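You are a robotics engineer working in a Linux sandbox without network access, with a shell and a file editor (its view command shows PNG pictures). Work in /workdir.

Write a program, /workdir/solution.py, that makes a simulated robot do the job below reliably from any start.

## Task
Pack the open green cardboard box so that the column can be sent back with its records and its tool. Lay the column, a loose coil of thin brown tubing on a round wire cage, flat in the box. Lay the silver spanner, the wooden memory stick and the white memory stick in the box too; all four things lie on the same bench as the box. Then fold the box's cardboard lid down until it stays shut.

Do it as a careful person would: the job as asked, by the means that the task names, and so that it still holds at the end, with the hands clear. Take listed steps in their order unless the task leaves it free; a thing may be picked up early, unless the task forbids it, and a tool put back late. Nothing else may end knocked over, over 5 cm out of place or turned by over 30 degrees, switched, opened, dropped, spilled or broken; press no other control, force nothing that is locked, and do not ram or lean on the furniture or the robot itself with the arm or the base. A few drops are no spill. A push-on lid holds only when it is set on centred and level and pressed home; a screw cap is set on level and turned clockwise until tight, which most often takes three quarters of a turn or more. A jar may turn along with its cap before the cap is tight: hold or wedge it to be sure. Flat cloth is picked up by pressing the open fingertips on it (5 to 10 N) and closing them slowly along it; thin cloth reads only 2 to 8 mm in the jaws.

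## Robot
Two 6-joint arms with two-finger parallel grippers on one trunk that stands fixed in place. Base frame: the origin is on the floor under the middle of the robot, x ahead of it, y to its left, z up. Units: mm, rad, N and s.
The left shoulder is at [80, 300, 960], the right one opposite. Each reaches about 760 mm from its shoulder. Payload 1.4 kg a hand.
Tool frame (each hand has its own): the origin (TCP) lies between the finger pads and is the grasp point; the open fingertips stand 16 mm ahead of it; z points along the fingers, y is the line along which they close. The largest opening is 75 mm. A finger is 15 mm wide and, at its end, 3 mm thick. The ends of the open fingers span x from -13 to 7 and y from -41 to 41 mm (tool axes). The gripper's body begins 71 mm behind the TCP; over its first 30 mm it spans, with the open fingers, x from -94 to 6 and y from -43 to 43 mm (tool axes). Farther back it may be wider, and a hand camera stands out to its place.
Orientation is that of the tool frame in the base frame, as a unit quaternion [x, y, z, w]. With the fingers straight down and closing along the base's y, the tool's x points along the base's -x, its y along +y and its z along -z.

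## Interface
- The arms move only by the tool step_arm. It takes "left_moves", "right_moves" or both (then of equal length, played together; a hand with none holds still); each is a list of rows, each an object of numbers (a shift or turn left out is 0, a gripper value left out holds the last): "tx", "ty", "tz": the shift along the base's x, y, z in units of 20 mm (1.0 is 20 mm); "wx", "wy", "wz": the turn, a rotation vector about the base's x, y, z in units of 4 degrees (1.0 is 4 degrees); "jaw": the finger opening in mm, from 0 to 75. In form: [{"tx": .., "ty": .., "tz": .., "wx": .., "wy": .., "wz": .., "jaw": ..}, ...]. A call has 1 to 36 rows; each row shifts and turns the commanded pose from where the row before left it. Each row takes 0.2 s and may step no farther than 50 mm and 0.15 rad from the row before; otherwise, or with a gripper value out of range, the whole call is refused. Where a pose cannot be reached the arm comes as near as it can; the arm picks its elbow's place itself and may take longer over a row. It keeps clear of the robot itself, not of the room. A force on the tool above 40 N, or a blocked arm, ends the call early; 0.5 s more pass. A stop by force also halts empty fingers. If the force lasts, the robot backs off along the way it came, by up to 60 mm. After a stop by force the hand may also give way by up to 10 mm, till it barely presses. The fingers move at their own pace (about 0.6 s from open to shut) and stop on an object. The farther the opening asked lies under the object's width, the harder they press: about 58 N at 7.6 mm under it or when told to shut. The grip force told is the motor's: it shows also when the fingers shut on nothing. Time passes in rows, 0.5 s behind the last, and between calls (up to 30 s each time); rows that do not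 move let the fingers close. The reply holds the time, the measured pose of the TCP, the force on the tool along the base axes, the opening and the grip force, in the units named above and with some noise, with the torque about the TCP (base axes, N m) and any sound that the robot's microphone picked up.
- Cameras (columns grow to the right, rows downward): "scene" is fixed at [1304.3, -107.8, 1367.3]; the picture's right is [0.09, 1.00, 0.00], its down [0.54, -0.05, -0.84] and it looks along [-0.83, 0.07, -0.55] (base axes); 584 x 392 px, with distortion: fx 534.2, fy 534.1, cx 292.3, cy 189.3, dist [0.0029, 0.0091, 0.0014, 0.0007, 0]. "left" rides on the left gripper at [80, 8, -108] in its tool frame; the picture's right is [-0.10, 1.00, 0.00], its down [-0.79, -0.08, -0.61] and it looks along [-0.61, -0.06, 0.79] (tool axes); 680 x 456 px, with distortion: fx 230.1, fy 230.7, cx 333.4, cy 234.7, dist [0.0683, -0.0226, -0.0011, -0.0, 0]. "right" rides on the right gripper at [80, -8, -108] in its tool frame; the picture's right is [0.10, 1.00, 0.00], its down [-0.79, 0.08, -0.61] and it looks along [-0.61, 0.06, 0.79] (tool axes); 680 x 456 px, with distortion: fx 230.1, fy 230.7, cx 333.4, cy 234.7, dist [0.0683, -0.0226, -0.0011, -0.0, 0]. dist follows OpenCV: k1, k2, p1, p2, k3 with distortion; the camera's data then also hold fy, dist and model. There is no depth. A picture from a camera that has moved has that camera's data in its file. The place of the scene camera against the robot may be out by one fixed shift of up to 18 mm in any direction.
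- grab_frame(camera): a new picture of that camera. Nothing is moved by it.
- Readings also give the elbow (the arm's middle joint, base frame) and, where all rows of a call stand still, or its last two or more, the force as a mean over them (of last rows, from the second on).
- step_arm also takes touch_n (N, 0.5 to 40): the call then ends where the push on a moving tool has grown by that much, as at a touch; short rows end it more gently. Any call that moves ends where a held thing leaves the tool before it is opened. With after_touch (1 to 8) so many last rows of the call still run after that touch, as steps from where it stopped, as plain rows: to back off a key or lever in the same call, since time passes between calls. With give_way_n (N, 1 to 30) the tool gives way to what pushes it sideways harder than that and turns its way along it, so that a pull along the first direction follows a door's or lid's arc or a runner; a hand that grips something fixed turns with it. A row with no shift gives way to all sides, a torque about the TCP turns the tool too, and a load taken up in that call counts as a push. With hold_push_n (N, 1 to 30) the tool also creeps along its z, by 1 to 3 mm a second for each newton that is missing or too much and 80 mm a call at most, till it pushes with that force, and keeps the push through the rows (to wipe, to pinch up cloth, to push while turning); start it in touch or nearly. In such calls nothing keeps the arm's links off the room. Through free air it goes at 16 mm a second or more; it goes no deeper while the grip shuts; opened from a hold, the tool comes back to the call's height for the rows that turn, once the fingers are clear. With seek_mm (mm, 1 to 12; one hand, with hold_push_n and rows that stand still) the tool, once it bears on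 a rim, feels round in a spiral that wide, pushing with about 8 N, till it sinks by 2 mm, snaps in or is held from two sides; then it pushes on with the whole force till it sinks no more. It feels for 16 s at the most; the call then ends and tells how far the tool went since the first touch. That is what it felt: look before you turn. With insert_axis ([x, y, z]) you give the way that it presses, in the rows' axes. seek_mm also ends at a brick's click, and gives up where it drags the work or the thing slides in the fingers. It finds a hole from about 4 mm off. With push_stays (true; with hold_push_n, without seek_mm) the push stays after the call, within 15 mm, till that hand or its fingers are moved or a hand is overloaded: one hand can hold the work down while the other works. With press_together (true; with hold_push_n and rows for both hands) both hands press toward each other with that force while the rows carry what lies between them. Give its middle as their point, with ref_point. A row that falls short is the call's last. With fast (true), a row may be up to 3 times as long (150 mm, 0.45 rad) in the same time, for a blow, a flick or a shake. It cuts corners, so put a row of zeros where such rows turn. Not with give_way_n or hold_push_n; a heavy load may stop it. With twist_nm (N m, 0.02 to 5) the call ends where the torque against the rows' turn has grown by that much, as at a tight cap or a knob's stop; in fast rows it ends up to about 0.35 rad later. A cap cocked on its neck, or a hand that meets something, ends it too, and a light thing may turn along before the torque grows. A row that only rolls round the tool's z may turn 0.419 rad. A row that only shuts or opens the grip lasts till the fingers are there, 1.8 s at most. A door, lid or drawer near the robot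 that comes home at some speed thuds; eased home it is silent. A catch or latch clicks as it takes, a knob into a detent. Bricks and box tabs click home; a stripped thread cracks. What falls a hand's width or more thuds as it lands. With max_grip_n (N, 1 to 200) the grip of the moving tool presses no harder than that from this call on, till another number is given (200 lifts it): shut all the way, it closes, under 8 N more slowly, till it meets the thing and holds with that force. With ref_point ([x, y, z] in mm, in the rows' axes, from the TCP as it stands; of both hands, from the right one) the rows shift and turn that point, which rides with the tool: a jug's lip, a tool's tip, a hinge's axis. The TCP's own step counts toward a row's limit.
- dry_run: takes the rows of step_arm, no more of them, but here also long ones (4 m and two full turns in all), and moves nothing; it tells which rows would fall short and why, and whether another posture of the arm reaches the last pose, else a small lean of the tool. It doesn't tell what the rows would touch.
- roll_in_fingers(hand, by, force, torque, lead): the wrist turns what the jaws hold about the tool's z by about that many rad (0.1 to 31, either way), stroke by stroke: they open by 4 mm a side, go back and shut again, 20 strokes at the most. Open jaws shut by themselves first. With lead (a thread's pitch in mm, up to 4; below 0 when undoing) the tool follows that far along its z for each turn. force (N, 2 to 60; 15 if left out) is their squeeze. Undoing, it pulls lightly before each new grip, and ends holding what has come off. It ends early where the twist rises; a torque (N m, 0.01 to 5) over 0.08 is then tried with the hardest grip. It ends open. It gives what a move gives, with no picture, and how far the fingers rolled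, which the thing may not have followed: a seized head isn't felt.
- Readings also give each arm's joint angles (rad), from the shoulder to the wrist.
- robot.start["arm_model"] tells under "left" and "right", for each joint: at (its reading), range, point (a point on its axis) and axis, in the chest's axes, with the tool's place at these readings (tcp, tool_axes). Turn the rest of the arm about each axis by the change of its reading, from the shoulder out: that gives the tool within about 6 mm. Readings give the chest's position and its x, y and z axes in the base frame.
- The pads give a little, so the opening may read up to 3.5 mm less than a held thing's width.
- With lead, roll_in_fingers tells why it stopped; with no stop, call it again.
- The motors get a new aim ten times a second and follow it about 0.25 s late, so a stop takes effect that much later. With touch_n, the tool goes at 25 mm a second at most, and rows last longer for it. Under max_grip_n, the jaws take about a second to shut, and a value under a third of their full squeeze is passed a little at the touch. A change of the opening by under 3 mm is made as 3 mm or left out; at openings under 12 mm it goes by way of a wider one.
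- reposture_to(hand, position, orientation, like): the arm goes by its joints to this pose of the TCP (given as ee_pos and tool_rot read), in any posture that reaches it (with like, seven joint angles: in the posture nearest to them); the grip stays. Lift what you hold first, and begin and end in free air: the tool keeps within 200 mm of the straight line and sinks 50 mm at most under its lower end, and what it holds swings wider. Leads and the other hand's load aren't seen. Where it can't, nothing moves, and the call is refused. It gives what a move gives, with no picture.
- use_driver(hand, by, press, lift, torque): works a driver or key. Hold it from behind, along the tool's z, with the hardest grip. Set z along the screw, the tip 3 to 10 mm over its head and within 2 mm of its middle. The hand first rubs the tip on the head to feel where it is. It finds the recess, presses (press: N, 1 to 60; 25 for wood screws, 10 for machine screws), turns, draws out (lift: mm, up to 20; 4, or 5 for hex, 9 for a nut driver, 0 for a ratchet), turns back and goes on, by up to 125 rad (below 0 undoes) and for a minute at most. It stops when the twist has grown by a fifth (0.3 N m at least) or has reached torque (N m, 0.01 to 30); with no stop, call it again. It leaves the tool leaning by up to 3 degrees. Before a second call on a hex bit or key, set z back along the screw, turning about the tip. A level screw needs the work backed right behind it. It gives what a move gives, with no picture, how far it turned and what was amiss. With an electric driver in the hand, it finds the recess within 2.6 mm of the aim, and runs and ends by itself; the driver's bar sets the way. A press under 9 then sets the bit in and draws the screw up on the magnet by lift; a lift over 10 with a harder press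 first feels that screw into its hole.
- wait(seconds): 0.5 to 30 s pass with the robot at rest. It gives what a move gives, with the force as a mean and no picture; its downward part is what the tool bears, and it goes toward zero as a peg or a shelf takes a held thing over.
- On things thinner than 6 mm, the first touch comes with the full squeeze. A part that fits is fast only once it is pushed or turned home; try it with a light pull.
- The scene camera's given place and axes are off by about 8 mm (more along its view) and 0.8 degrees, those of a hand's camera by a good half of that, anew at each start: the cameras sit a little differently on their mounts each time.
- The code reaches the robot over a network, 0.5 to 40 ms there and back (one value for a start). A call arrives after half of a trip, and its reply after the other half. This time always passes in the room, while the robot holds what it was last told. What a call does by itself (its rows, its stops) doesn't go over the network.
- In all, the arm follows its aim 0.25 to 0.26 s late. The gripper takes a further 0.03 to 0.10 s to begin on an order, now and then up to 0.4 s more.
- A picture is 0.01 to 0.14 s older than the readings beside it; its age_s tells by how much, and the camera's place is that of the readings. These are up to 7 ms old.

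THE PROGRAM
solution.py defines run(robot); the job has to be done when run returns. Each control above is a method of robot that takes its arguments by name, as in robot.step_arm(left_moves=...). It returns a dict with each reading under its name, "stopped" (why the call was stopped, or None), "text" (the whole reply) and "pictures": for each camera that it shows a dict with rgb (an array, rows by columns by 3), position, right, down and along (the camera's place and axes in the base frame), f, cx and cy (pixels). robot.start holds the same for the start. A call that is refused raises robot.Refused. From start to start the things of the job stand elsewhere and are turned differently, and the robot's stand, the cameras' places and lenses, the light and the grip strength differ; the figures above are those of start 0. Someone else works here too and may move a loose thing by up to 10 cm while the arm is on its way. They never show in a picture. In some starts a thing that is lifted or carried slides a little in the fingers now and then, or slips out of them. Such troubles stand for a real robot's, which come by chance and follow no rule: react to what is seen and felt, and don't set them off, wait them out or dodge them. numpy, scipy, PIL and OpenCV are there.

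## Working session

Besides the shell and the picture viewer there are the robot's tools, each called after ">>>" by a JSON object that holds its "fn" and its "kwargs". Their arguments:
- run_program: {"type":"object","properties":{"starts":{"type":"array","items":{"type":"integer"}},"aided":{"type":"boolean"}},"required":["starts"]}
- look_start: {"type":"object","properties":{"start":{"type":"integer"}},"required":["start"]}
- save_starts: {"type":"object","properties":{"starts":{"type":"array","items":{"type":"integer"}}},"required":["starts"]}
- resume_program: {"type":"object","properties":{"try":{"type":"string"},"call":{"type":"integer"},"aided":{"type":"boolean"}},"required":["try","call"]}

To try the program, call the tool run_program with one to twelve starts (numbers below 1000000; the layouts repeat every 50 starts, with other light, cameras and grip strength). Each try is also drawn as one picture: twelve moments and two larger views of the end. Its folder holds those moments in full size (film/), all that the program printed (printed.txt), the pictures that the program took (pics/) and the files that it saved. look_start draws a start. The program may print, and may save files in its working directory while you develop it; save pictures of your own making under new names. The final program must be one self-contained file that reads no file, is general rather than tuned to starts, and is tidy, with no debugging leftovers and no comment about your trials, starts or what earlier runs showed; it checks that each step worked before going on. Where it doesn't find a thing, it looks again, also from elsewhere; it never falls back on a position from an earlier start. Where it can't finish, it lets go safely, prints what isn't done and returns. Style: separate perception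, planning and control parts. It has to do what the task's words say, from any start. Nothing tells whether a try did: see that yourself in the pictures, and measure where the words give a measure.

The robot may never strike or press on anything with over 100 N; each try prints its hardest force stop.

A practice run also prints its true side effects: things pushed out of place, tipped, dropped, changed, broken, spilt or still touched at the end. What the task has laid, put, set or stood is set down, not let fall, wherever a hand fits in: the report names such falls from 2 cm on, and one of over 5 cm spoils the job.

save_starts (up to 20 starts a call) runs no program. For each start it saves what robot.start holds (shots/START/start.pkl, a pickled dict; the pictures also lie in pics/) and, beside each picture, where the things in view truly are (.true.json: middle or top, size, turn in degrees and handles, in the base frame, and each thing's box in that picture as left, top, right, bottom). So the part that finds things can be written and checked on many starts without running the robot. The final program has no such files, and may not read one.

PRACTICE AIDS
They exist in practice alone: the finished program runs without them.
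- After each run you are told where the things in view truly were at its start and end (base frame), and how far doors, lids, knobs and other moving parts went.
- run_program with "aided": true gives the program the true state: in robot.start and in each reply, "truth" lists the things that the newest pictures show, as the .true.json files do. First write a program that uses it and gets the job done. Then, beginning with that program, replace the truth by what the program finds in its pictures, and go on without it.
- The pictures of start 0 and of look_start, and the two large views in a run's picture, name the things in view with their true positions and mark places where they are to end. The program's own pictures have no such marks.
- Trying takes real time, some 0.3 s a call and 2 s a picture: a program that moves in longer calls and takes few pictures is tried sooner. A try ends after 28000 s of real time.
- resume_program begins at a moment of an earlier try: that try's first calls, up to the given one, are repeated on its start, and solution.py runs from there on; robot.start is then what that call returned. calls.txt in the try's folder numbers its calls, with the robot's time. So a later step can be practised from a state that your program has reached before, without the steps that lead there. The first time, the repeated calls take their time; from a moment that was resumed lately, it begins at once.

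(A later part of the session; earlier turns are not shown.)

View /workdir/view/s.png

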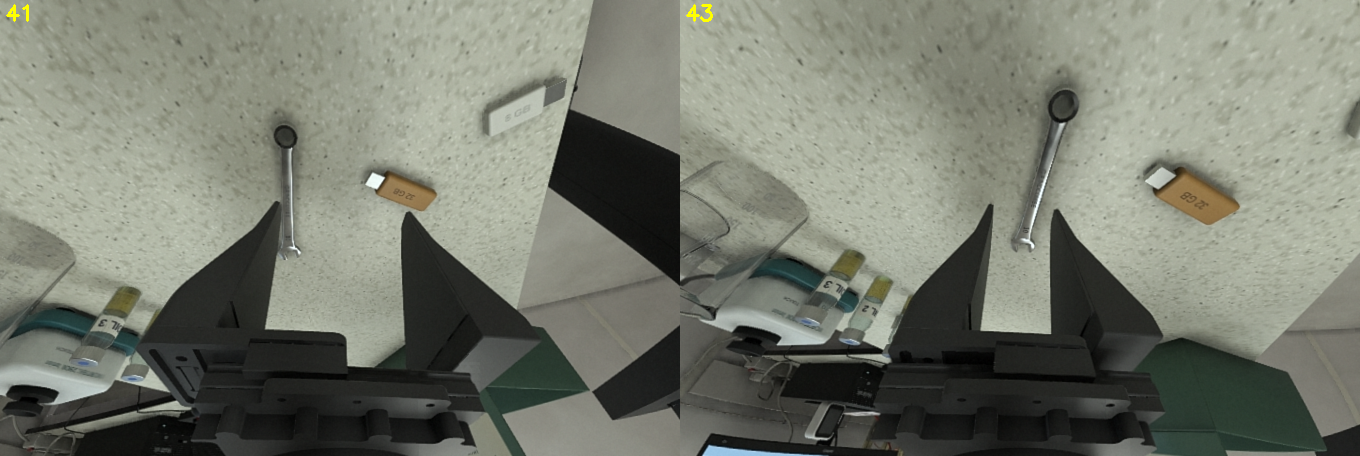

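```bash
cd /workdir; wc -l src/*.py; cat src/a_head.py src/b_geom.py
```

```text
    15 src/a_head.py
   217 src/b_geom.py
   248 src/c_view.py
   124 src/d1_track.py
   205 src/d2_things.py
    72 src/d4_eyes.py
   116 src/e_clear.py
   104 src/f_path.py
   161 src/g_grasp.py
    93 src/h_lid.py
   140 src/i_stage.py
    30 src/j_look.py
   148 src/k_control.py
   381 src/m_job.py
  2054 total
"""Pack the column, the spanner and both memory sticks into the green box and shut its lid.

Parts: geometry (arms, box), perception, planning, control, and the job itself.
Lengths are in mm and angles in rad; poses are (position, rotation matrix) in the base frame.
"""
from contextlib import suppress
from copy import copy
from dataclasses import astuple, dataclass, field, replace

import cv2
import numpy as np
from scipy import ndimage
from scipy.optimize import least_squares
from scipy.spatial.transform import Rotation

# ======================================================================================
# Geometry
# ======================================================================================

DEG = np.pi / 180
UP = np.array([0.0, 0.0, 1.0])
HANDS = ("left", "right")

BENCH_Z = 750.0
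BOX_HALF = np.array([150.0, 107.5])     # along the hinge, across it
BOX_HEIGHT, CARD, LID_LENGTH = 98.0, 3.0, 215.0
LID_AJAR, LID_NEARLY_SHUT = 80 * DEG, 10 * DEG      # the lid of the open box stands at about the first
FLOOR_Z, RIM_Z = BENCH_Z + CARD, BENCH_Z + BOX_HEIGHT
CAGE_INNER, CAGE_OUTER, CAGE_HEIGHT = 64.0, 84.0, 34.0
TAG_INNER, TAG_HALF = 45.0, 25.0        # the column's stiff tag stands inward from the top of the cage
FINGER_TIP = 16.0                       # how far the fingertips stand ahead of the TCP


def unit(v):
    return v / np.maximum(np.linalg.norm(v, axis=-1, keepdims=True), 1e-9)


def wrap(a):
    return (a + np.pi) % (2 * np.pi) - np.pi


def turn(axis, angle):
    """Rotation matrices about the x (0), y (1) or z (2) axis, for any array of angles."""
    c, s = np.cos(angle), np.sin(angle)
    i, j = (axis + 1) % 3, (axis + 2) % 3
    m = np.zeros(np.shape(angle) + (3, 3))
    m[..., axis, axis] = 1
    m[..., i, i], m[..., j, j], m[..., i, j], m[..., j, i] = c, c, -s, s
    return m


def exp_rot(vector):
    return Rotation.from_rotvec(vector).as_matrix()


def log_rot(matrix):
    return Rotation.from_matrix(matrix).as_rotvec()


def transposed(m):
    return np.swapaxes(m, -1, -2)


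def rotate(m, v):
    return (m @ np.asarray(v, float)[..., None])[..., 0]


def chained(outer, inner):
    """The pose that inner, given in the frame outer, has in the frame that outer is given in."""
    return outer[0] + rotate(outer[1], inner[0]), outer[1] @ inner[1]


def inverted(pose):
    return -rotate(transposed(pose[1]), pose[0]), transposed(pose[1])


def shifted(pose, change):
    """A pose moved by change[:3] and turned by change[3:], both in its own axes."""
    return chained(pose, (change[:3], exp_rot(change[3:])))


def read_pose(reading, hand):
    return np.array(reading[hand + "_ee_pos"], float), Rotation.from_quat(reading[hand + "_tool_rot"]).as_matrix()


def tool_rotation(heading, pitch, roll=0.0):
    """Fingers down, then leant by pitch toward the heading and rolled about the heading."""
    return turn(2, heading) @ turn(0, roll) @ turn(1, np.pi - pitch)


def refine(cost, samples, low, high, rng, rounds=14, shrink=0.8):
    """The best sample and its cost, by ever finer random draws round the best ones."""
    low, high = np.array(low, float), np.array(high, float)
    costs = cost(samples)
    for step in range(rounds):
        best = np.argsort(costs)[:48 - 42 * step // rounds]
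        samples, costs = samples[best], costs[best]
        spread = (high - low) * 0.12 * shrink ** step * (rng.random((400, len(low))) < 0.5)
        fresh = np.clip(samples[rng.integers(len(best), size=400)] + rng.normal(size=spread.shape) * spread, low, high)
        samples, costs = np.vstack([samples, fresh]), np.r_[costs, cost(fresh)]
    return samples[np.argmin(costs)], costs.min()


class Kinematics:
    """One arm. Its angles: azimuth, shoulder, elbow, wrist pitch, wrist lean, tool roll."""

    def __init__(self, model, chest):
        joints = [0, 1, 3, 4, 5, 6]
        point = np.array(model["point"])[joints] + chest
        axis = np.array(model["axis"])[joints]
        tcp, rot = np.array(model["tcp"]) + chest, np.array(model["tool_axes"]).T
        wrist = point[4] + axis[4] * (axis[4] @ (point[5] - point[4]))
        self.base = np.array([*point[0, :2], point[1, 2]])
        self.offset = np.linalg.norm(point[1] - self.base)
        self.upper = np.linalg.norm(point[2] - point[1])
        self.fore = np.linalg.norm(point[3] - point[2])
        self.drop = np.linalg.norm(wrist - point[3])
        self.hand = rot.T @ (tcp - wrist)
        now = self.inverse(tcp, rot)[0]
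        sign = np.sign(np.sum(axis * self.axes(now), axis=1))
        travel = np.array(model["range"])[joints] - np.array(model["at"])[joints, None]
        self.low, self.high = np.sort(now[:, None] + sign[:, None] * travel, axis=1).T
        self.low[2] = 0.2               # the elbow is never stretched straight

    def chain(self, q):
        """Places of shoulder, elbow, pitch joint, wrist and TCP, and the links' rotations."""
        plane = turn(2, q[..., 0])
        upper, fore, pitch = (plane @ turn(1, q[..., 1:k].sum(-1)) for k in (2, 3, 4))
        lean = pitch @ turn(0, q[..., 4])
        tool = lean @ turn(2, q[..., 5])
        shoulder = self.base + self.offset * plane[..., 0]
        elbow = shoulder + self.upper * upper[..., 2]
        knuckle = elbow + self.fore * fore[..., 2]
        wrist = knuckle + self.drop * pitch[..., 2]
        return (shoulder, elbow, knuckle, wrist, wrist + tool @ self.hand), (upper, fore, pitch, lean, tool)

    def forward(self, q):
        places, rotations = self.chain(q)
        return places[-1], rotations[-1]

    def axes(self, q):
        upper, _, pitch, _, tool = self.chain(q)[1]
        return np.array([UP, upper[:, 1], upper[:, 1], upper[:, 1], pitch[:, 0], tool[:, 2]])

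    def inverse(self, p, rot):
        """Elbow-up angles for poses, and by how much each pose is too far away."""
        wrist = p - rot @ self.hand - self.base
        azimuth = np.arctan2(wrist[..., 1], wrist[..., 0])
        local = turn(2, -azimuth) @ rot
        pitch = np.arctan2(local[..., 0, 2], local[..., 2, 2]) % (2 * np.pi)
        lean = -np.arcsin(np.clip(local[..., 1, 2], -1, 1))
        roll = np.arctan2(local[..., 1, 0], local[..., 1, 1])
        out = np.hypot(wrist[..., 0], wrist[..., 1]) - self.offset - self.drop * np.sin(pitch)
        up = wrist[..., 2] - self.drop * np.cos(pitch)
        span = np.hypot(out, up)
        elbow = np.arccos(np.clip((span ** 2 - self.upper ** 2 - self.fore ** 2) / (2 * self.upper * self.fore), -1, 1))
        shoulder = np.arctan2(out, up) - np.arctan2(self.fore * np.sin(elbow), self.upper + self.fore * np.cos(elbow))
        q = np.stack([azimuth, shoulder, elbow, pitch - shoulder - elbow, lean, roll], -1)
        return q, np.maximum(span - self.upper - self.fore, 0)

    def solve(self, p, rot):
        """Angles for poses, and their room: the least angle to a joint's limit (below 0: out of reach)."""
        q, beyond = self.inverse(p, rot)
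        return q, self.room(q) - beyond / 100

    def room(self, q):
        return np.minimum(q - self.low, self.high - q).min(-1)


@dataclass
class Box:
    """The box's frame has x along the hinge and the hinge on the +y side; lid is 0 when shut."""
    x: float
    y: float
    yaw: float
    lid: float

    @property
    def frame(self):
        return np.array([self.x, self.y, 0.0]), turn(2, self.yaw)

    def lid_frame(self, angle=None):
        """Origin on the hinge, x against the hinge, y out to the lid's free edge, z out of its top."""
        origin, rot = self.frame
        angle = self.lid if angle is None else angle
        return origin + rot @ [0, BOX_HALF[1], RIM_Z + 1], rot @ turn(2, np.pi) @ turn(0, angle)

    def local(self, points):
        origin, rot = self.frame
        return (points - origin) @ rot

    def world(self, points):
        origin, rot = self.frame
        return points @ rot.T + origin

    def holds(self, points):
        return np.all(np.abs(self.local(points)[..., :2]) < BOX_HALF, -1)


@dataclass(frozen=True)
class Kind:
    name: str
    size: tuple                         # length, width, height
    grip_width: float                   # its width where the fingers take it
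    opening: float                      # the opening with which they come to it
    grip_at: float = 0.0                # the middle of the stretch that can be gripped, along the thing
    grip_range: float = 0.0


COLUMN = Kind("column", (168.0, 168.0, CAGE_HEIGHT), 20.0, 52.0)
SPANNER = Kind("spanner", (141.0, 23.0, 7.0), 10.0, 36.0, 0.0, 30.0)
WOODEN_STICK = Kind("wooden memory stick", (64.0, 21.0, 10.0), 21.0, 44.0, -4.0, 10.0)
WHITE_STICK = Kind("white memory stick", (45.0, 19.0, 8.0), 19.0, 42.0, -4.0, 4.0)
KINDS = (COLUMN, SPANNER, WOODEN_STICK, WHITE_STICK)


@dataclass
class Thing:
    """A thing lying flat; x runs along it: toward a stick's plug, toward the column's tag."""
    kind: Kind
    centre: np.ndarray
    yaw: float = 0.0

    @property
    def frame(self):
        return self.centre, turn(2, self.yaw)

    @property
    def ground(self):
        return self.centre[2] - self.kind.size[2] / 2
```

```bash
cd /workdir; cat src/k_control.py
```

```text
# ======================================================================================
# Control
# ======================================================================================

TRAIL = np.array([0.15, 0.8, 0.45, 0.33, 0.3, 0.3]) * DEG       # how far a moving joint trails its aim
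ROW_KEYS, ROW_UNITS = ("tx", "ty", "tz", "wx", "wy", "wz"), np.repeat([20.0, 4 * DEG], 3)
SLOW, FAST = 6.0, 28.0                                          # mm a row
HELD_UP = 17.0                                                  # so far off its path, the hand has met something


class Setback(Exception):
    """A step did not work; it may at another try."""


class Link:
    """The robot and its latest reading."""

    def __init__(self, robot):
        self.robot, self.reading = robot, robot.start

    def picture(self, camera):
        return self.robot.grab_frame(camera=camera)["pictures"][camera]

    def step(self, hand, rows, **options):
        """Plays rows; gives the reason why they were stopped, or None."""
        try:
            self.reading = self.robot.step_arm(**{hand + "_moves": rows}, **options)
        except self.robot.Refused as refusal:
            raise Setback(f"a move was refused: {refusal}") from refusal
        return self.reading["stopped"]


class Arm:
    """Moves one arm along paths of true joint angles, and makes up for the lag of its soft joints."""

    def __init__(self, hand, link, calibration):
        self.hand, self.link, self.calibration = hand, link, calibration
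        self.nominal = calibration.nominal[hand]
        self.start_anew()

    def start_anew(self):
        self.aim = read_pose(self.link.reading, self.hand)      # the pose that the robot has been told
        self.wanted = self.read_angles                          # the read angles that this is meant to bring
        self.way, self.bias = np.zeros(6), np.zeros(6)          # each joint's last direction, and its lasting error

    @property
    def read_angles(self):
        return self.nominal.inverse(*read_pose(self.link.reading, self.hand))[0]

    @property
    def angles(self):
        return self.read_angles + self.calibration.offsets(self.hand)

    @property
    def kinematics(self):
        return self.calibration.kinematics(self.hand)

    @property
    def pose(self):
        return self.kinematics.forward(self.angles)

    @property
    def goal(self):
        return self.wanted + self.calibration.offsets(self.hand)

    @property
    def goal_pose(self):
        return self.kinematics.forward(self.goal)

    @property
    def jaw(self):
        return self.link.reading[self.hand + "_gripper_width"]

    @property
    def miss(self):
        """From where the TCP should be to where it is."""
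        return self.nominal.forward(self.read_angles)[0] - self.nominal.forward(self.wanted)[0]

    def play(self, rows, **options):
        stopped = self.link.step(self.hand, rows, **options)
        if stopped:
            self.start_anew()
            raise Setback(f"the {self.hand} arm was {stopped}")

    def send(self, path, jaws=None):
        """One call, with a row for each of the path's points."""
        rows, aim = [], self.aim
        for k, q in enumerate(path - self.calibration.offsets(self.hand)):
            self.way, self.wanted = np.clip(self.way + (q - self.wanted) / TRAIL, -1, 1), q
            lead = np.clip(q + self.way * TRAIL + self.bias, self.nominal.low + 0.01, self.nominal.high - 0.01)
            p, rot = self.nominal.forward(lead)
            rows.append(dict(zip(ROW_KEYS, (np.r_[p - aim[0], log_rot(rot @ aim[1].T)] / ROW_UNITS).tolist())))
            aim = p, rot
            if jaws is not None:
                rows[-1]["jaw"] = float(jaws[k])
        self.play(rows)
        self.aim = aim

    def correct(self):
        self.bias = np.clip(self.bias + 0.6 * (self.wanted - self.read_angles), -2 * DEG, 2 * DEG)

    def follow(self, path, pace, jaws=None, correcting=True):
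        """Follows a path at a pace given for each point; the slower it goes, the more often it is corrected."""
        path = np.vstack([self.goal, path])
        pace = np.broadcast_to(pace, len(path) - 1)
        p, rot = self.kinematics.forward(path)
        turns = np.linalg.norm(log_rot(rot[1:] @ transposed(rot[:-1])), axis=1)
        time = np.r_[0, np.cumsum(np.maximum(np.linalg.norm(np.diff(p, axis=0), axis=1) / pace, turns / np.minimum(pace / 160, 0.1)) + 1e-6)]
        at = np.linspace(0, time[-1], int(time[-1]) + 2)[1:]
        points = np.column_stack([np.interp(at, time, joint) for joint in path.T])
        calls = np.cumsum(1 / np.interp(np.interp(at, time[1:], pace), (SLOW, 14, 22), (3, 5, 34))).astype(int)
        for call in np.unique(calls):
            self.send(points[calls == call], None if jaws is None else np.interp(at[calls == call], time[1:], jaws))
            if correcting and np.linalg.norm(self.miss) > HELD_UP:
                self.wanted, self.bias = self.read_angles, 0.5 * self.bias
                raise Setback(f"the {self.hand} arm is held up")
            if correcting:
                self.correct()

    def glide(self, pose, pace=SLOW, correcting=True):
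        """Moves the TCP along a straight line."""
        p, rot = self.goal_pose
        shares = np.linspace(0, 1, 21)[1:, None]
        path, room = self.kinematics.solve(p + shares * (pose[0] - p), exp_rot(shares * log_rot(pose[1] @ rot.T)) @ rot)
        if room.min() < -0.03:
            raise Setback(f"a place is out of the {self.hand} arm's reach")
        self.follow(path, pace, correcting=correcting)

    def settle(self, within=2.0):
        for _ in range(4):
            if np.linalg.norm(self.miss) > within:
                self.send(self.goal[None])
                self.correct()

    def touch_down(self, pose, beyond):
        """Comes to a pose at which the hand or its load meets the ground, and leans on that a little."""
        self.glide((pose[0] + 7 * way_out(pose[1]), pose[1]))
        self.settle()
        self.glide(pose, 4, correcting=False)
        self.glide((pose[0] - beyond * UP, pose[1]), 4, correcting=False)

    def open(self, opening):
        self.play([{"jaw": float(opening)}])

    def grip(self, force):
        self.play([{"jaw": 0.0}], max_grip_n=force)
```

```bash
cd /workdir; cat src/m_job.py
```

```text
# ======================================================================================
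# The job
# ======================================================================================

ATTEMPTS = 6
GRIP_FORCE, EMPTY_JAW = 30.0, 1.2
SIDES, OTHER = {"left": 1, "right": -1}, {"left": "right", "right": "left"}
SEEK_ORDER = (COLUMN, WOODEN_STICK, SPANNER, WHITE_STICK)       # the plainest first: what is known is not mistaken
LOOKOUTS = ((420, 130), (620, 330), (400, 400), (680, 130), (560, 500))     # x, and y toward the hand's side
WHOLE_HAND = np.array([(-10, 0, -15, 45), (-44, 0, -80, 65), (-44, 0, -150, 45), (70, 0, -114, 35)], float)


class Unfinished(Exception):
    """The job cannot be finished."""


@dataclass
class Load:
    """What a hand holds, its pose in the tool frame, the tool's pose when it was taken, and where it is to be laid."""
    kind: Kind
    hold: tuple
    source: tuple
    lay: np.ndarray
    slot: tuple

    @property
    def balls(self):
        balls = thing_balls(self.kind)
        return np.column_stack([balls[:, :3] @ self.hold[1].T + self.hold[0], balls[:, 3]])


class Job:
    def __init__(self, robot):
        self.rng = np.random.default_rng(0)
        self.link, self.eyes = Link(robot), Eyes(robot.start)
        self.arms = {hand: Arm(hand, self.link, self.eyes.calibration) for hand in HANDS}
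        self.front = 0.0                        # the x of the bench's edge
        self.things, self.loads = {}, {}        # things that lie somewhere, by kind; things that are held, by hand
        self.mistaken = []                      # things that a close look did not find
        self.left_in_box = set()                # kinds that last left the fingers over the box's floor
        self.way_home = np.zeros(4)             # what has to be added to the box's pose to undo its slides
        self.to_do = [f"the {kind.name} is not in the box" for kind in KINDS] + ["the lid is not shut"]

    def run(self):
        self.persist(self.survey)
        for kind in KINDS:
            self.persist(self.pack, kind)
            self.to_do.pop(0)
        self.persist(self.put_box_back)
        self.persist(self.shut_lid)
        self.to_do.pop(0)

    def give_up(self):
        """Leaves nothing in the hands, the box in its place and the arms out of the way."""
        for step in (self.put_load_back, self.put_box_back):
            with suppress(Unfinished):
                self.persist(step)
        self.recover()

    def persist(self, step, *arguments):
        for _ in range(ATTEMPTS):
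            try:
                return step(*arguments)
            except Setback as setback:
                reason = str(setback)
                print("Setback:", reason)
                self.recover()
        raise Unfinished(reason)

    # ---- what is where

    @property
    def box(self):
        return self.eyes.box

    @property
    def kinematics(self):
        return {hand: arm.kinematics for hand, arm in self.arms.items()}

    def world(self, without=None):
        things = [thing for kind, thing in self.things.items() if kind is not without]
        return World(self.box, things, self.front, Box(*astuple(self.box) + self.way_home))

    def body(self, hand, jaw):
        other, load = self.arms[OTHER[hand]], self.loads.get(hand)
        world = replace(self.world(), other_arm=arm_balls(other.kinematics, other.angles, WHOLE_HAND))
        return Body(self.arms[hand].kinematics, world, jaw, load and load.balls)

    def view(self, camera, picture=None):
        loads = {hand: load.balls for hand, load in self.loads.items()}
        return self.eyes.view(camera, picture or self.link.picture(camera), self.link.reading, loads)

    def look_at_scene(self, guesses=()):
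        """A view from the fixed camera, by which the box is followed; guesses are poses that it may have come to."""
        view, before = self.view("scene"), self.box
        if not self.eyes.track_box(view, guesses):
            raise Setback("the box is not to be seen")
        self.things = {thing.kind: thing for thing in moved_world(World(before, self.things.values()), self.box).things}
        return view

    def look_from(self, hand):
        view = self.view(hand)
        self.eyes.follow_box(view)
        return view

    def spot(self, kind, views, area):
        """Looks for a thing in views; whether it was found."""
        known = [thing for thing in self.things.values() if thing.kind is not kind]
        known += [thing for thing in self.mistaken if thing.kind is kind]
        area = np.maximum(area, [self.front - (CAGE_OUTER if kind is COLUMN else 0), -np.inf])
        thing = find_thing(kind, views, self.box, area, known, self.rng)[0]
        if thing is not None:
            self.things[kind] = thing
        return thing is not None

    def survey(self):
        """Finds the box, learns from it how the arms and cameras truly stand, and finds the things."""
        views = [self.look_at_scene()] + [self.look_from(hand) for hand in HANDS]
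        for hand, arm in self.arms.items():
            earlier = [arm.angles]
            while len(earlier) < 3 or (len(earlier) < 6 and self.eyes.calibration.doubt(hand, arm.read_angles) > 2.5):
                points = self.box.world(corners(*[(-half, half) for half in BOX_HALF], [RIM_Z + 8]))
                views.append(self.peer(hand, points, 330, 30 * DEG, earlier=earlier))
                earlier.append(arm.angles)
            self.park(hand)
        views[0] = self.look_at_scene()
        for view in views:
            view.pose = self.eyes.calibration.camera_pose(view)
        self.front = bench_front(views, self.box)
        for kind in SEEK_ORDER:
            self.spot(kind, views, BENCH_AREA)

    def peer(self, hand, points, distance, steepness=55 * DEG, near=None, earlier=()):
        """Brings a hand's camera to where it sees the points, and gives its view."""
        arm, calibration = self.arms[hand], self.eyes.calibration
        self.park(OTHER[hand])
        mount, near = calibration.mount(hand, calibration.mean), arm.angles if near is None else near
        self.travel(hand, plan_look(self.body(hand, 75), mount, points, distance, steepness, near, earlier, self.rng), 75)
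        self.look_at_scene()
        return self.look_from(hand)

    def inspect(self, kind, reach, hand=None, near=None):
        """Looks closely for a thing within reach of where it should be, if need be from two sides; whether it was found."""
        thing, earlier = self.things[kind], []
        hand = hand or ("left" if thing.centre[1] > 0 else "right")
        points = thing_balls(kind)[:, :3] @ thing.frame[1].T + thing.centre + 5 * UP
        for distance in (170, 220):
            view = self.peer(hand, points, distance + kind.size[0] / 3, near=near, earlier=earlier)
            if self.spot(kind, [view], around(self.things[kind].centre, reach + kind.size[0] / 2)):
                return True
            earlier.append(self.arms[hand].angles)
        self.mistaken.append(self.things.pop(kind))
        return False

    def seek(self, kind):
        """Looks for a thing near where it was, else anywhere on the bench, else from other places; whether it was found."""
        views = [self.look_at_scene()] + [self.look_from(hand) for hand in HANDS]
        loose = [each for each in SEEK_ORDER if each in self.things and (each is kind or not self.box.holds(self.things[each].centre))]
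        seen = [each for each in loose if self.spot(each, views, around(self.things[each].centre, 120 + each.size[0] / 2))]
        if kind in seen or (kind in self.things and self.inspect(kind, 120)) or self.spot(kind, views, BENCH_AREA):
            return True
        for hand in sorted(HANDS, reverse=kind is not COLUMN):
            for x, y in ((self.box.x, self.box.y * SIDES[hand]), *LOOKOUTS):
                view = self.peer(hand, corners((x - 50, x + 50), np.array([y - 50, y + 50]) * SIDES[hand], [FLOOR_Z + 5]), 260)
                if self.spot(kind, [view], BENCH_AREA):
                    return True
        self.mistaken.clear()
        return False

    # ---- moving about

    def travel(self, hand, goal, jaw=None, halt=False):
        """Brings an arm to joint angles, or with halt to the last roomy place before them. The opening changes on the way."""
        arm = self.arms[hand]
        body = self.body(hand, max(arm.jaw, jaw or 0))
        path = plan_path(body, arm.goal, goal, self.rng)
        if path is None:
            raise Setback(f"there is no free way for the {hand} arm")
        path = resample(path, 5)[1:]
        gaps = body.clearance(path)
        if halt:
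            roomy = (gaps >= min(gaps.max(), 28)) & (arm.kinematics.forward(path)[0][:, 2] > RIM_Z - 10)
            path, gaps = (values[:np.flatnonzero(roomy).max(initial=0) + 1] for values in (path, gaps))
        jaws = None if jaw is None else np.where(np.arange(len(path)) < np.argmax(np.minimum(gaps, 50)), arm.jaw, jaw)
        arm.follow(path, np.clip(0.55 * ndimage.minimum_filter1d(gaps, 5), SLOW, FAST), jaws)

    def reach(self, hand, pose, jaw=None, halt=False):
        """Brings a hand to a pose, with the other one out of its way."""
        self.park(OTHER[hand])
        goal, room = self.arms[hand].kinematics.solve(*pose)
        if room < -0.02:
            raise Setback(f"a place is out of the {hand} arm's reach")
        self.travel(hand, goal, jaw, halt)

    def approach(self, hand, pose, jaw=None):
        """Brings a hand near to a pose at the box and looks from there; makes sure that the box has not been moved."""
        before = self.box
        self.reach(hand, pose, jaw, halt=True)
        self.look_at_scene()
        self.look_from(hand)
        if np.any(np.abs(np.subtract(astuple(before), astuple(self.box))) > [12, 12, 4 * DEG, 5 * DEG]):
            raise Setback("the box has been moved")

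    def park(self, hand):
        arm, side = self.arms[hand], SIDES[hand]
        goal = arm.kinematics.inverse(np.array([340.0, 450 * side, 970]), tool_rotation(-0.35 * side, 0.25))[0]
        if sweep(goal - arm.goal) > 60:
            self.travel(hand, goal, None if hand in self.loads else 75)

    def recover(self):
        """After a setback: notes what has left the fingers, and gets the empty hands out of the way."""
        for hand, arm in self.arms.items():
            with suppress(Setback):
                if hand in self.loads and arm.jaw < EMPTY_JAW:
                    self.release(hand)
                if arm.pose[0][2] < FLOOR_Z + CAGE_HEIGHT + 2 * FINGER_TIP:
                    arm.glide(hover(arm.goal_pose))
                if hand not in self.loads:
                    self.park(hand)

    # ---- the things

    def pack(self, kind):
        if not self.loads:
            if not self.seek(kind):
                if kind in self.left_in_box:
                    print(f"The {kind.name} left the fingers in the box and is nowhere else, but it is hidden.")
                    return
                raise Setback(f"the {kind.name} is not to be found")
            if self.box.holds(self.things[kind].centre):
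                return self.check_packed(kind)
            slots = column_slots(self.kinematics, self.world(), self.rng) if kind is COLUMN else {None: 0}
            stage = plan_stage(self.kinematics, self.world(), self.things[kind], slots, self.rng)
            if stage.box.lid > self.box.lid + 5 * DEG:
                self.swing_lid(stage.box.lid)
            self.slide_box(stage.box)
            self.pick(stage.hand, kind, stage.slot)
        hand, = self.loads
        self.lay(hand)
        return self.check_packed(kind, hand)

    def check_packed(self, kind, hand=None):
        if not (self.inspect(kind, 40, hand) and self.box.holds(self.things[kind].centre)):
            raise Setback(f"the {kind.name} is not seen lying in the box")

    def release(self, hand):
        """Opens the fingers, and takes their load to lie below where it last was."""
        arm, load = self.arms[hand], self.loads.pop(hand)
        centre, rot = chained(arm.pose, load.hold)
        inside = self.box.holds(centre)
        centre[2] = (FLOOR_Z if inside else BENCH_Z) + load.kind.size[2] / 2
        self.things[load.kind] = Thing(load.kind, centre, np.arctan2(rot[1, 0], rot[0, 0]))
        self.left_in_box = {load.kind} if inside else set()
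        arm.open(min(max(arm.jaw, load.kind.grip_width) + RELEASE, 75))

    def plan_pick(self, hand, kind, slot, seed=None):
        plan = plan_transfer(self.arms[hand].kinematics, self.world(kind), self.things[kind], self.rng, slot, seed)
        return plan, *grasp_pose(self.things[kind], plan.grasp)

    def pick(self, hand, kind, slot):
        arm = self.arms[hand]
        plan, pose, hold = self.plan_pick(hand, kind, slot)
        planned = plan.cost
        for again in (False, True):
            before = self.things[kind].centre
            if not self.inspect(kind, 110, hand, arm.kinematics.inverse(*hover(pose, 2))[0]):
                raise Setback(f"the {kind.name} is not where it was seen")
            plan, pose, hold = self.plan_pick(hand, kind, slot, plan)
            if plan.cost > planned + 15:
                raise Setback(f"the {kind.name} lies less handily than it did")
            self.reach(hand, hover(pose), kind.opening)
            unmoved = again and np.linalg.norm(self.things[kind].centre - before) < 10
            if unmoved or is_there(self.things[kind], [self.look_at_scene(), self.look_from(hand)], self.box, self.rng):
                break
        else:
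            raise Setback(f"the {kind.name} keeps being moved")
        if kind is COLUMN:
            arm.glide(pose)
            arm.settle()
        else:
            arm.touch_down(pose, 6)
        arm.grip(GRIP_FORCE)
        self.loads[hand] = Load(kind, hold, pose, plan.lay, slot)
        del self.things[kind]
        if not 0.7 * kind.grip_width < arm.jaw < kind.grip_width + 5:
            self.release(hand)
            raise Setback(f"the fingers have missed the {kind.name}")
        arm.glide(hover(pose), 8)
        self.check_grip(hand)

    def check_grip(self, hand):
        if self.arms[hand].jaw < EMPTY_JAW:
            raise Setback(f"the {self.loads[hand].kind.name} has slipped out")

    def lay(self, hand):
        arm, load = self.arms[hand], self.loads[hand]
        self.look_at_scene()
        load.lay = plan_lay(arm.kinematics, self.world(), load.kind, load.hold, load.lay, load.slot, self.rng)
        self.approach(hand, hover(lay_pose(self.box, load.kind, load.hold, load.lay)[0]))
        self.set_down(hand, lay_pose(self.box, load.kind, load.hold, load.lay)[0])

    def set_down(self, hand, pose):
        arm = self.arms[hand]
        self.reach(hand, hover(pose))
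        self.check_grip(hand)
        arm.touch_down(pose, 3)
        self.release(hand)
        arm.glide(hover(pose))

    def put_load_back(self):
        for hand, load in list(self.loads.items()):
            self.set_down(hand, load.source)

    # ---- the box and its lid

    def slide_box(self, goal):
        if np.hypot(goal.x - self.box.x, goal.y - self.box.y) > 15 or abs(goal.yaw - self.box.yaw) > 5 * DEG:
            for leg in plan_legs(self.kinematics, self.world(), goal, self.rng)[0]:
                self.slide_leg(*leg)

    def slide_leg(self, hand, grip, goal):
        arm, before = self.arms[hand], self.box
        self.approach(hand, chained(self.box.frame, grip), SLIDE_OPENING)
        self.reach(hand, chained(self.box.frame, grip), SLIDE_OPENING)
        arm.settle()
        try:
            arm.grip(GRIP_FORCE)
            frames = [between(self.box, goal, share).frame for share in np.linspace(0, 1, 30)[1:]]
            arm.follow(arm.kinematics.inverse(*chained(tuple(map(np.array, zip(*frames))), grip))[0], SLOW)
            arm.settle()
        finally:
            arm.open(SLIDE_OPENING)
            self.look_at_scene([replace(goal, lid=before.lid), between(before, goal, 0.5), before])
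            self.way_home[:3] += np.subtract(astuple(before), astuple(self.box))[:3]
        if np.hypot(goal.x - self.box.x, goal.y - self.box.y) > 30 or abs(goal.yaw - self.box.yaw) > 12 * DEG:
            raise Setback("the box has not come along")

    def put_box_back(self):
        for _ in range(3):
            self.look_at_scene()
            if np.hypot(*self.way_home[:2]) < 30 and abs(self.way_home[2]) < 15 * DEG:
                return
            self.slide_box(self.world().home)
        raise Setback("the box does not go back to its place")

    def swing_lid(self, angle):
        before = self.box
        plans = {hand: plan_swing(arm.kinematics, self.world(), angle, self.rng) for hand, arm in self.arms.items()}
        hand = min(plans, key=lambda each: plans[each][1])
        arm, choice = self.arms[hand], plans[hand][0]
        _, pose, jaw = swing_steps(self.box, angle, choice, 2)[0]
        self.approach(hand, backed_off(pose), jaw)
        _, poses, jaws = zip(*swing_steps(self.box, angle, choice, 40))
        self.reach(hand, backed_off(poses[0]), jaw)
        try:
            arm.glide(poses[0])
            arm.follow(arm.kinematics.inverse(*map(np.array, zip(*poses)))[0], 9, jaws)
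            arm.settle()
        finally:
            arm.glide(backed_off(arm.goal_pose))
            self.look_at_scene([replace(self.box, lid=lid) for lid in {0, max(angle, before.lid), before.lid}])

    def shut_lid(self):
        self.look_at_scene()
        if self.box.lid > LID_NEARLY_SHUT:
            self.swing_lid(LID_LET_GO)
        for hand in HANDS:
            self.park(hand)
        self.look_at_scene()
        if self.box.lid > 2 * DEG:
            raise Setback("the lid stands ajar")


def run(robot):
    job = Job(robot)
    try:
        job.run()
        print("The box is packed and shut.")
    except Unfinished as reason:
        job.give_up()
        print(f"Not finished, as {reason}:", "; ".join(job.to_do))
```

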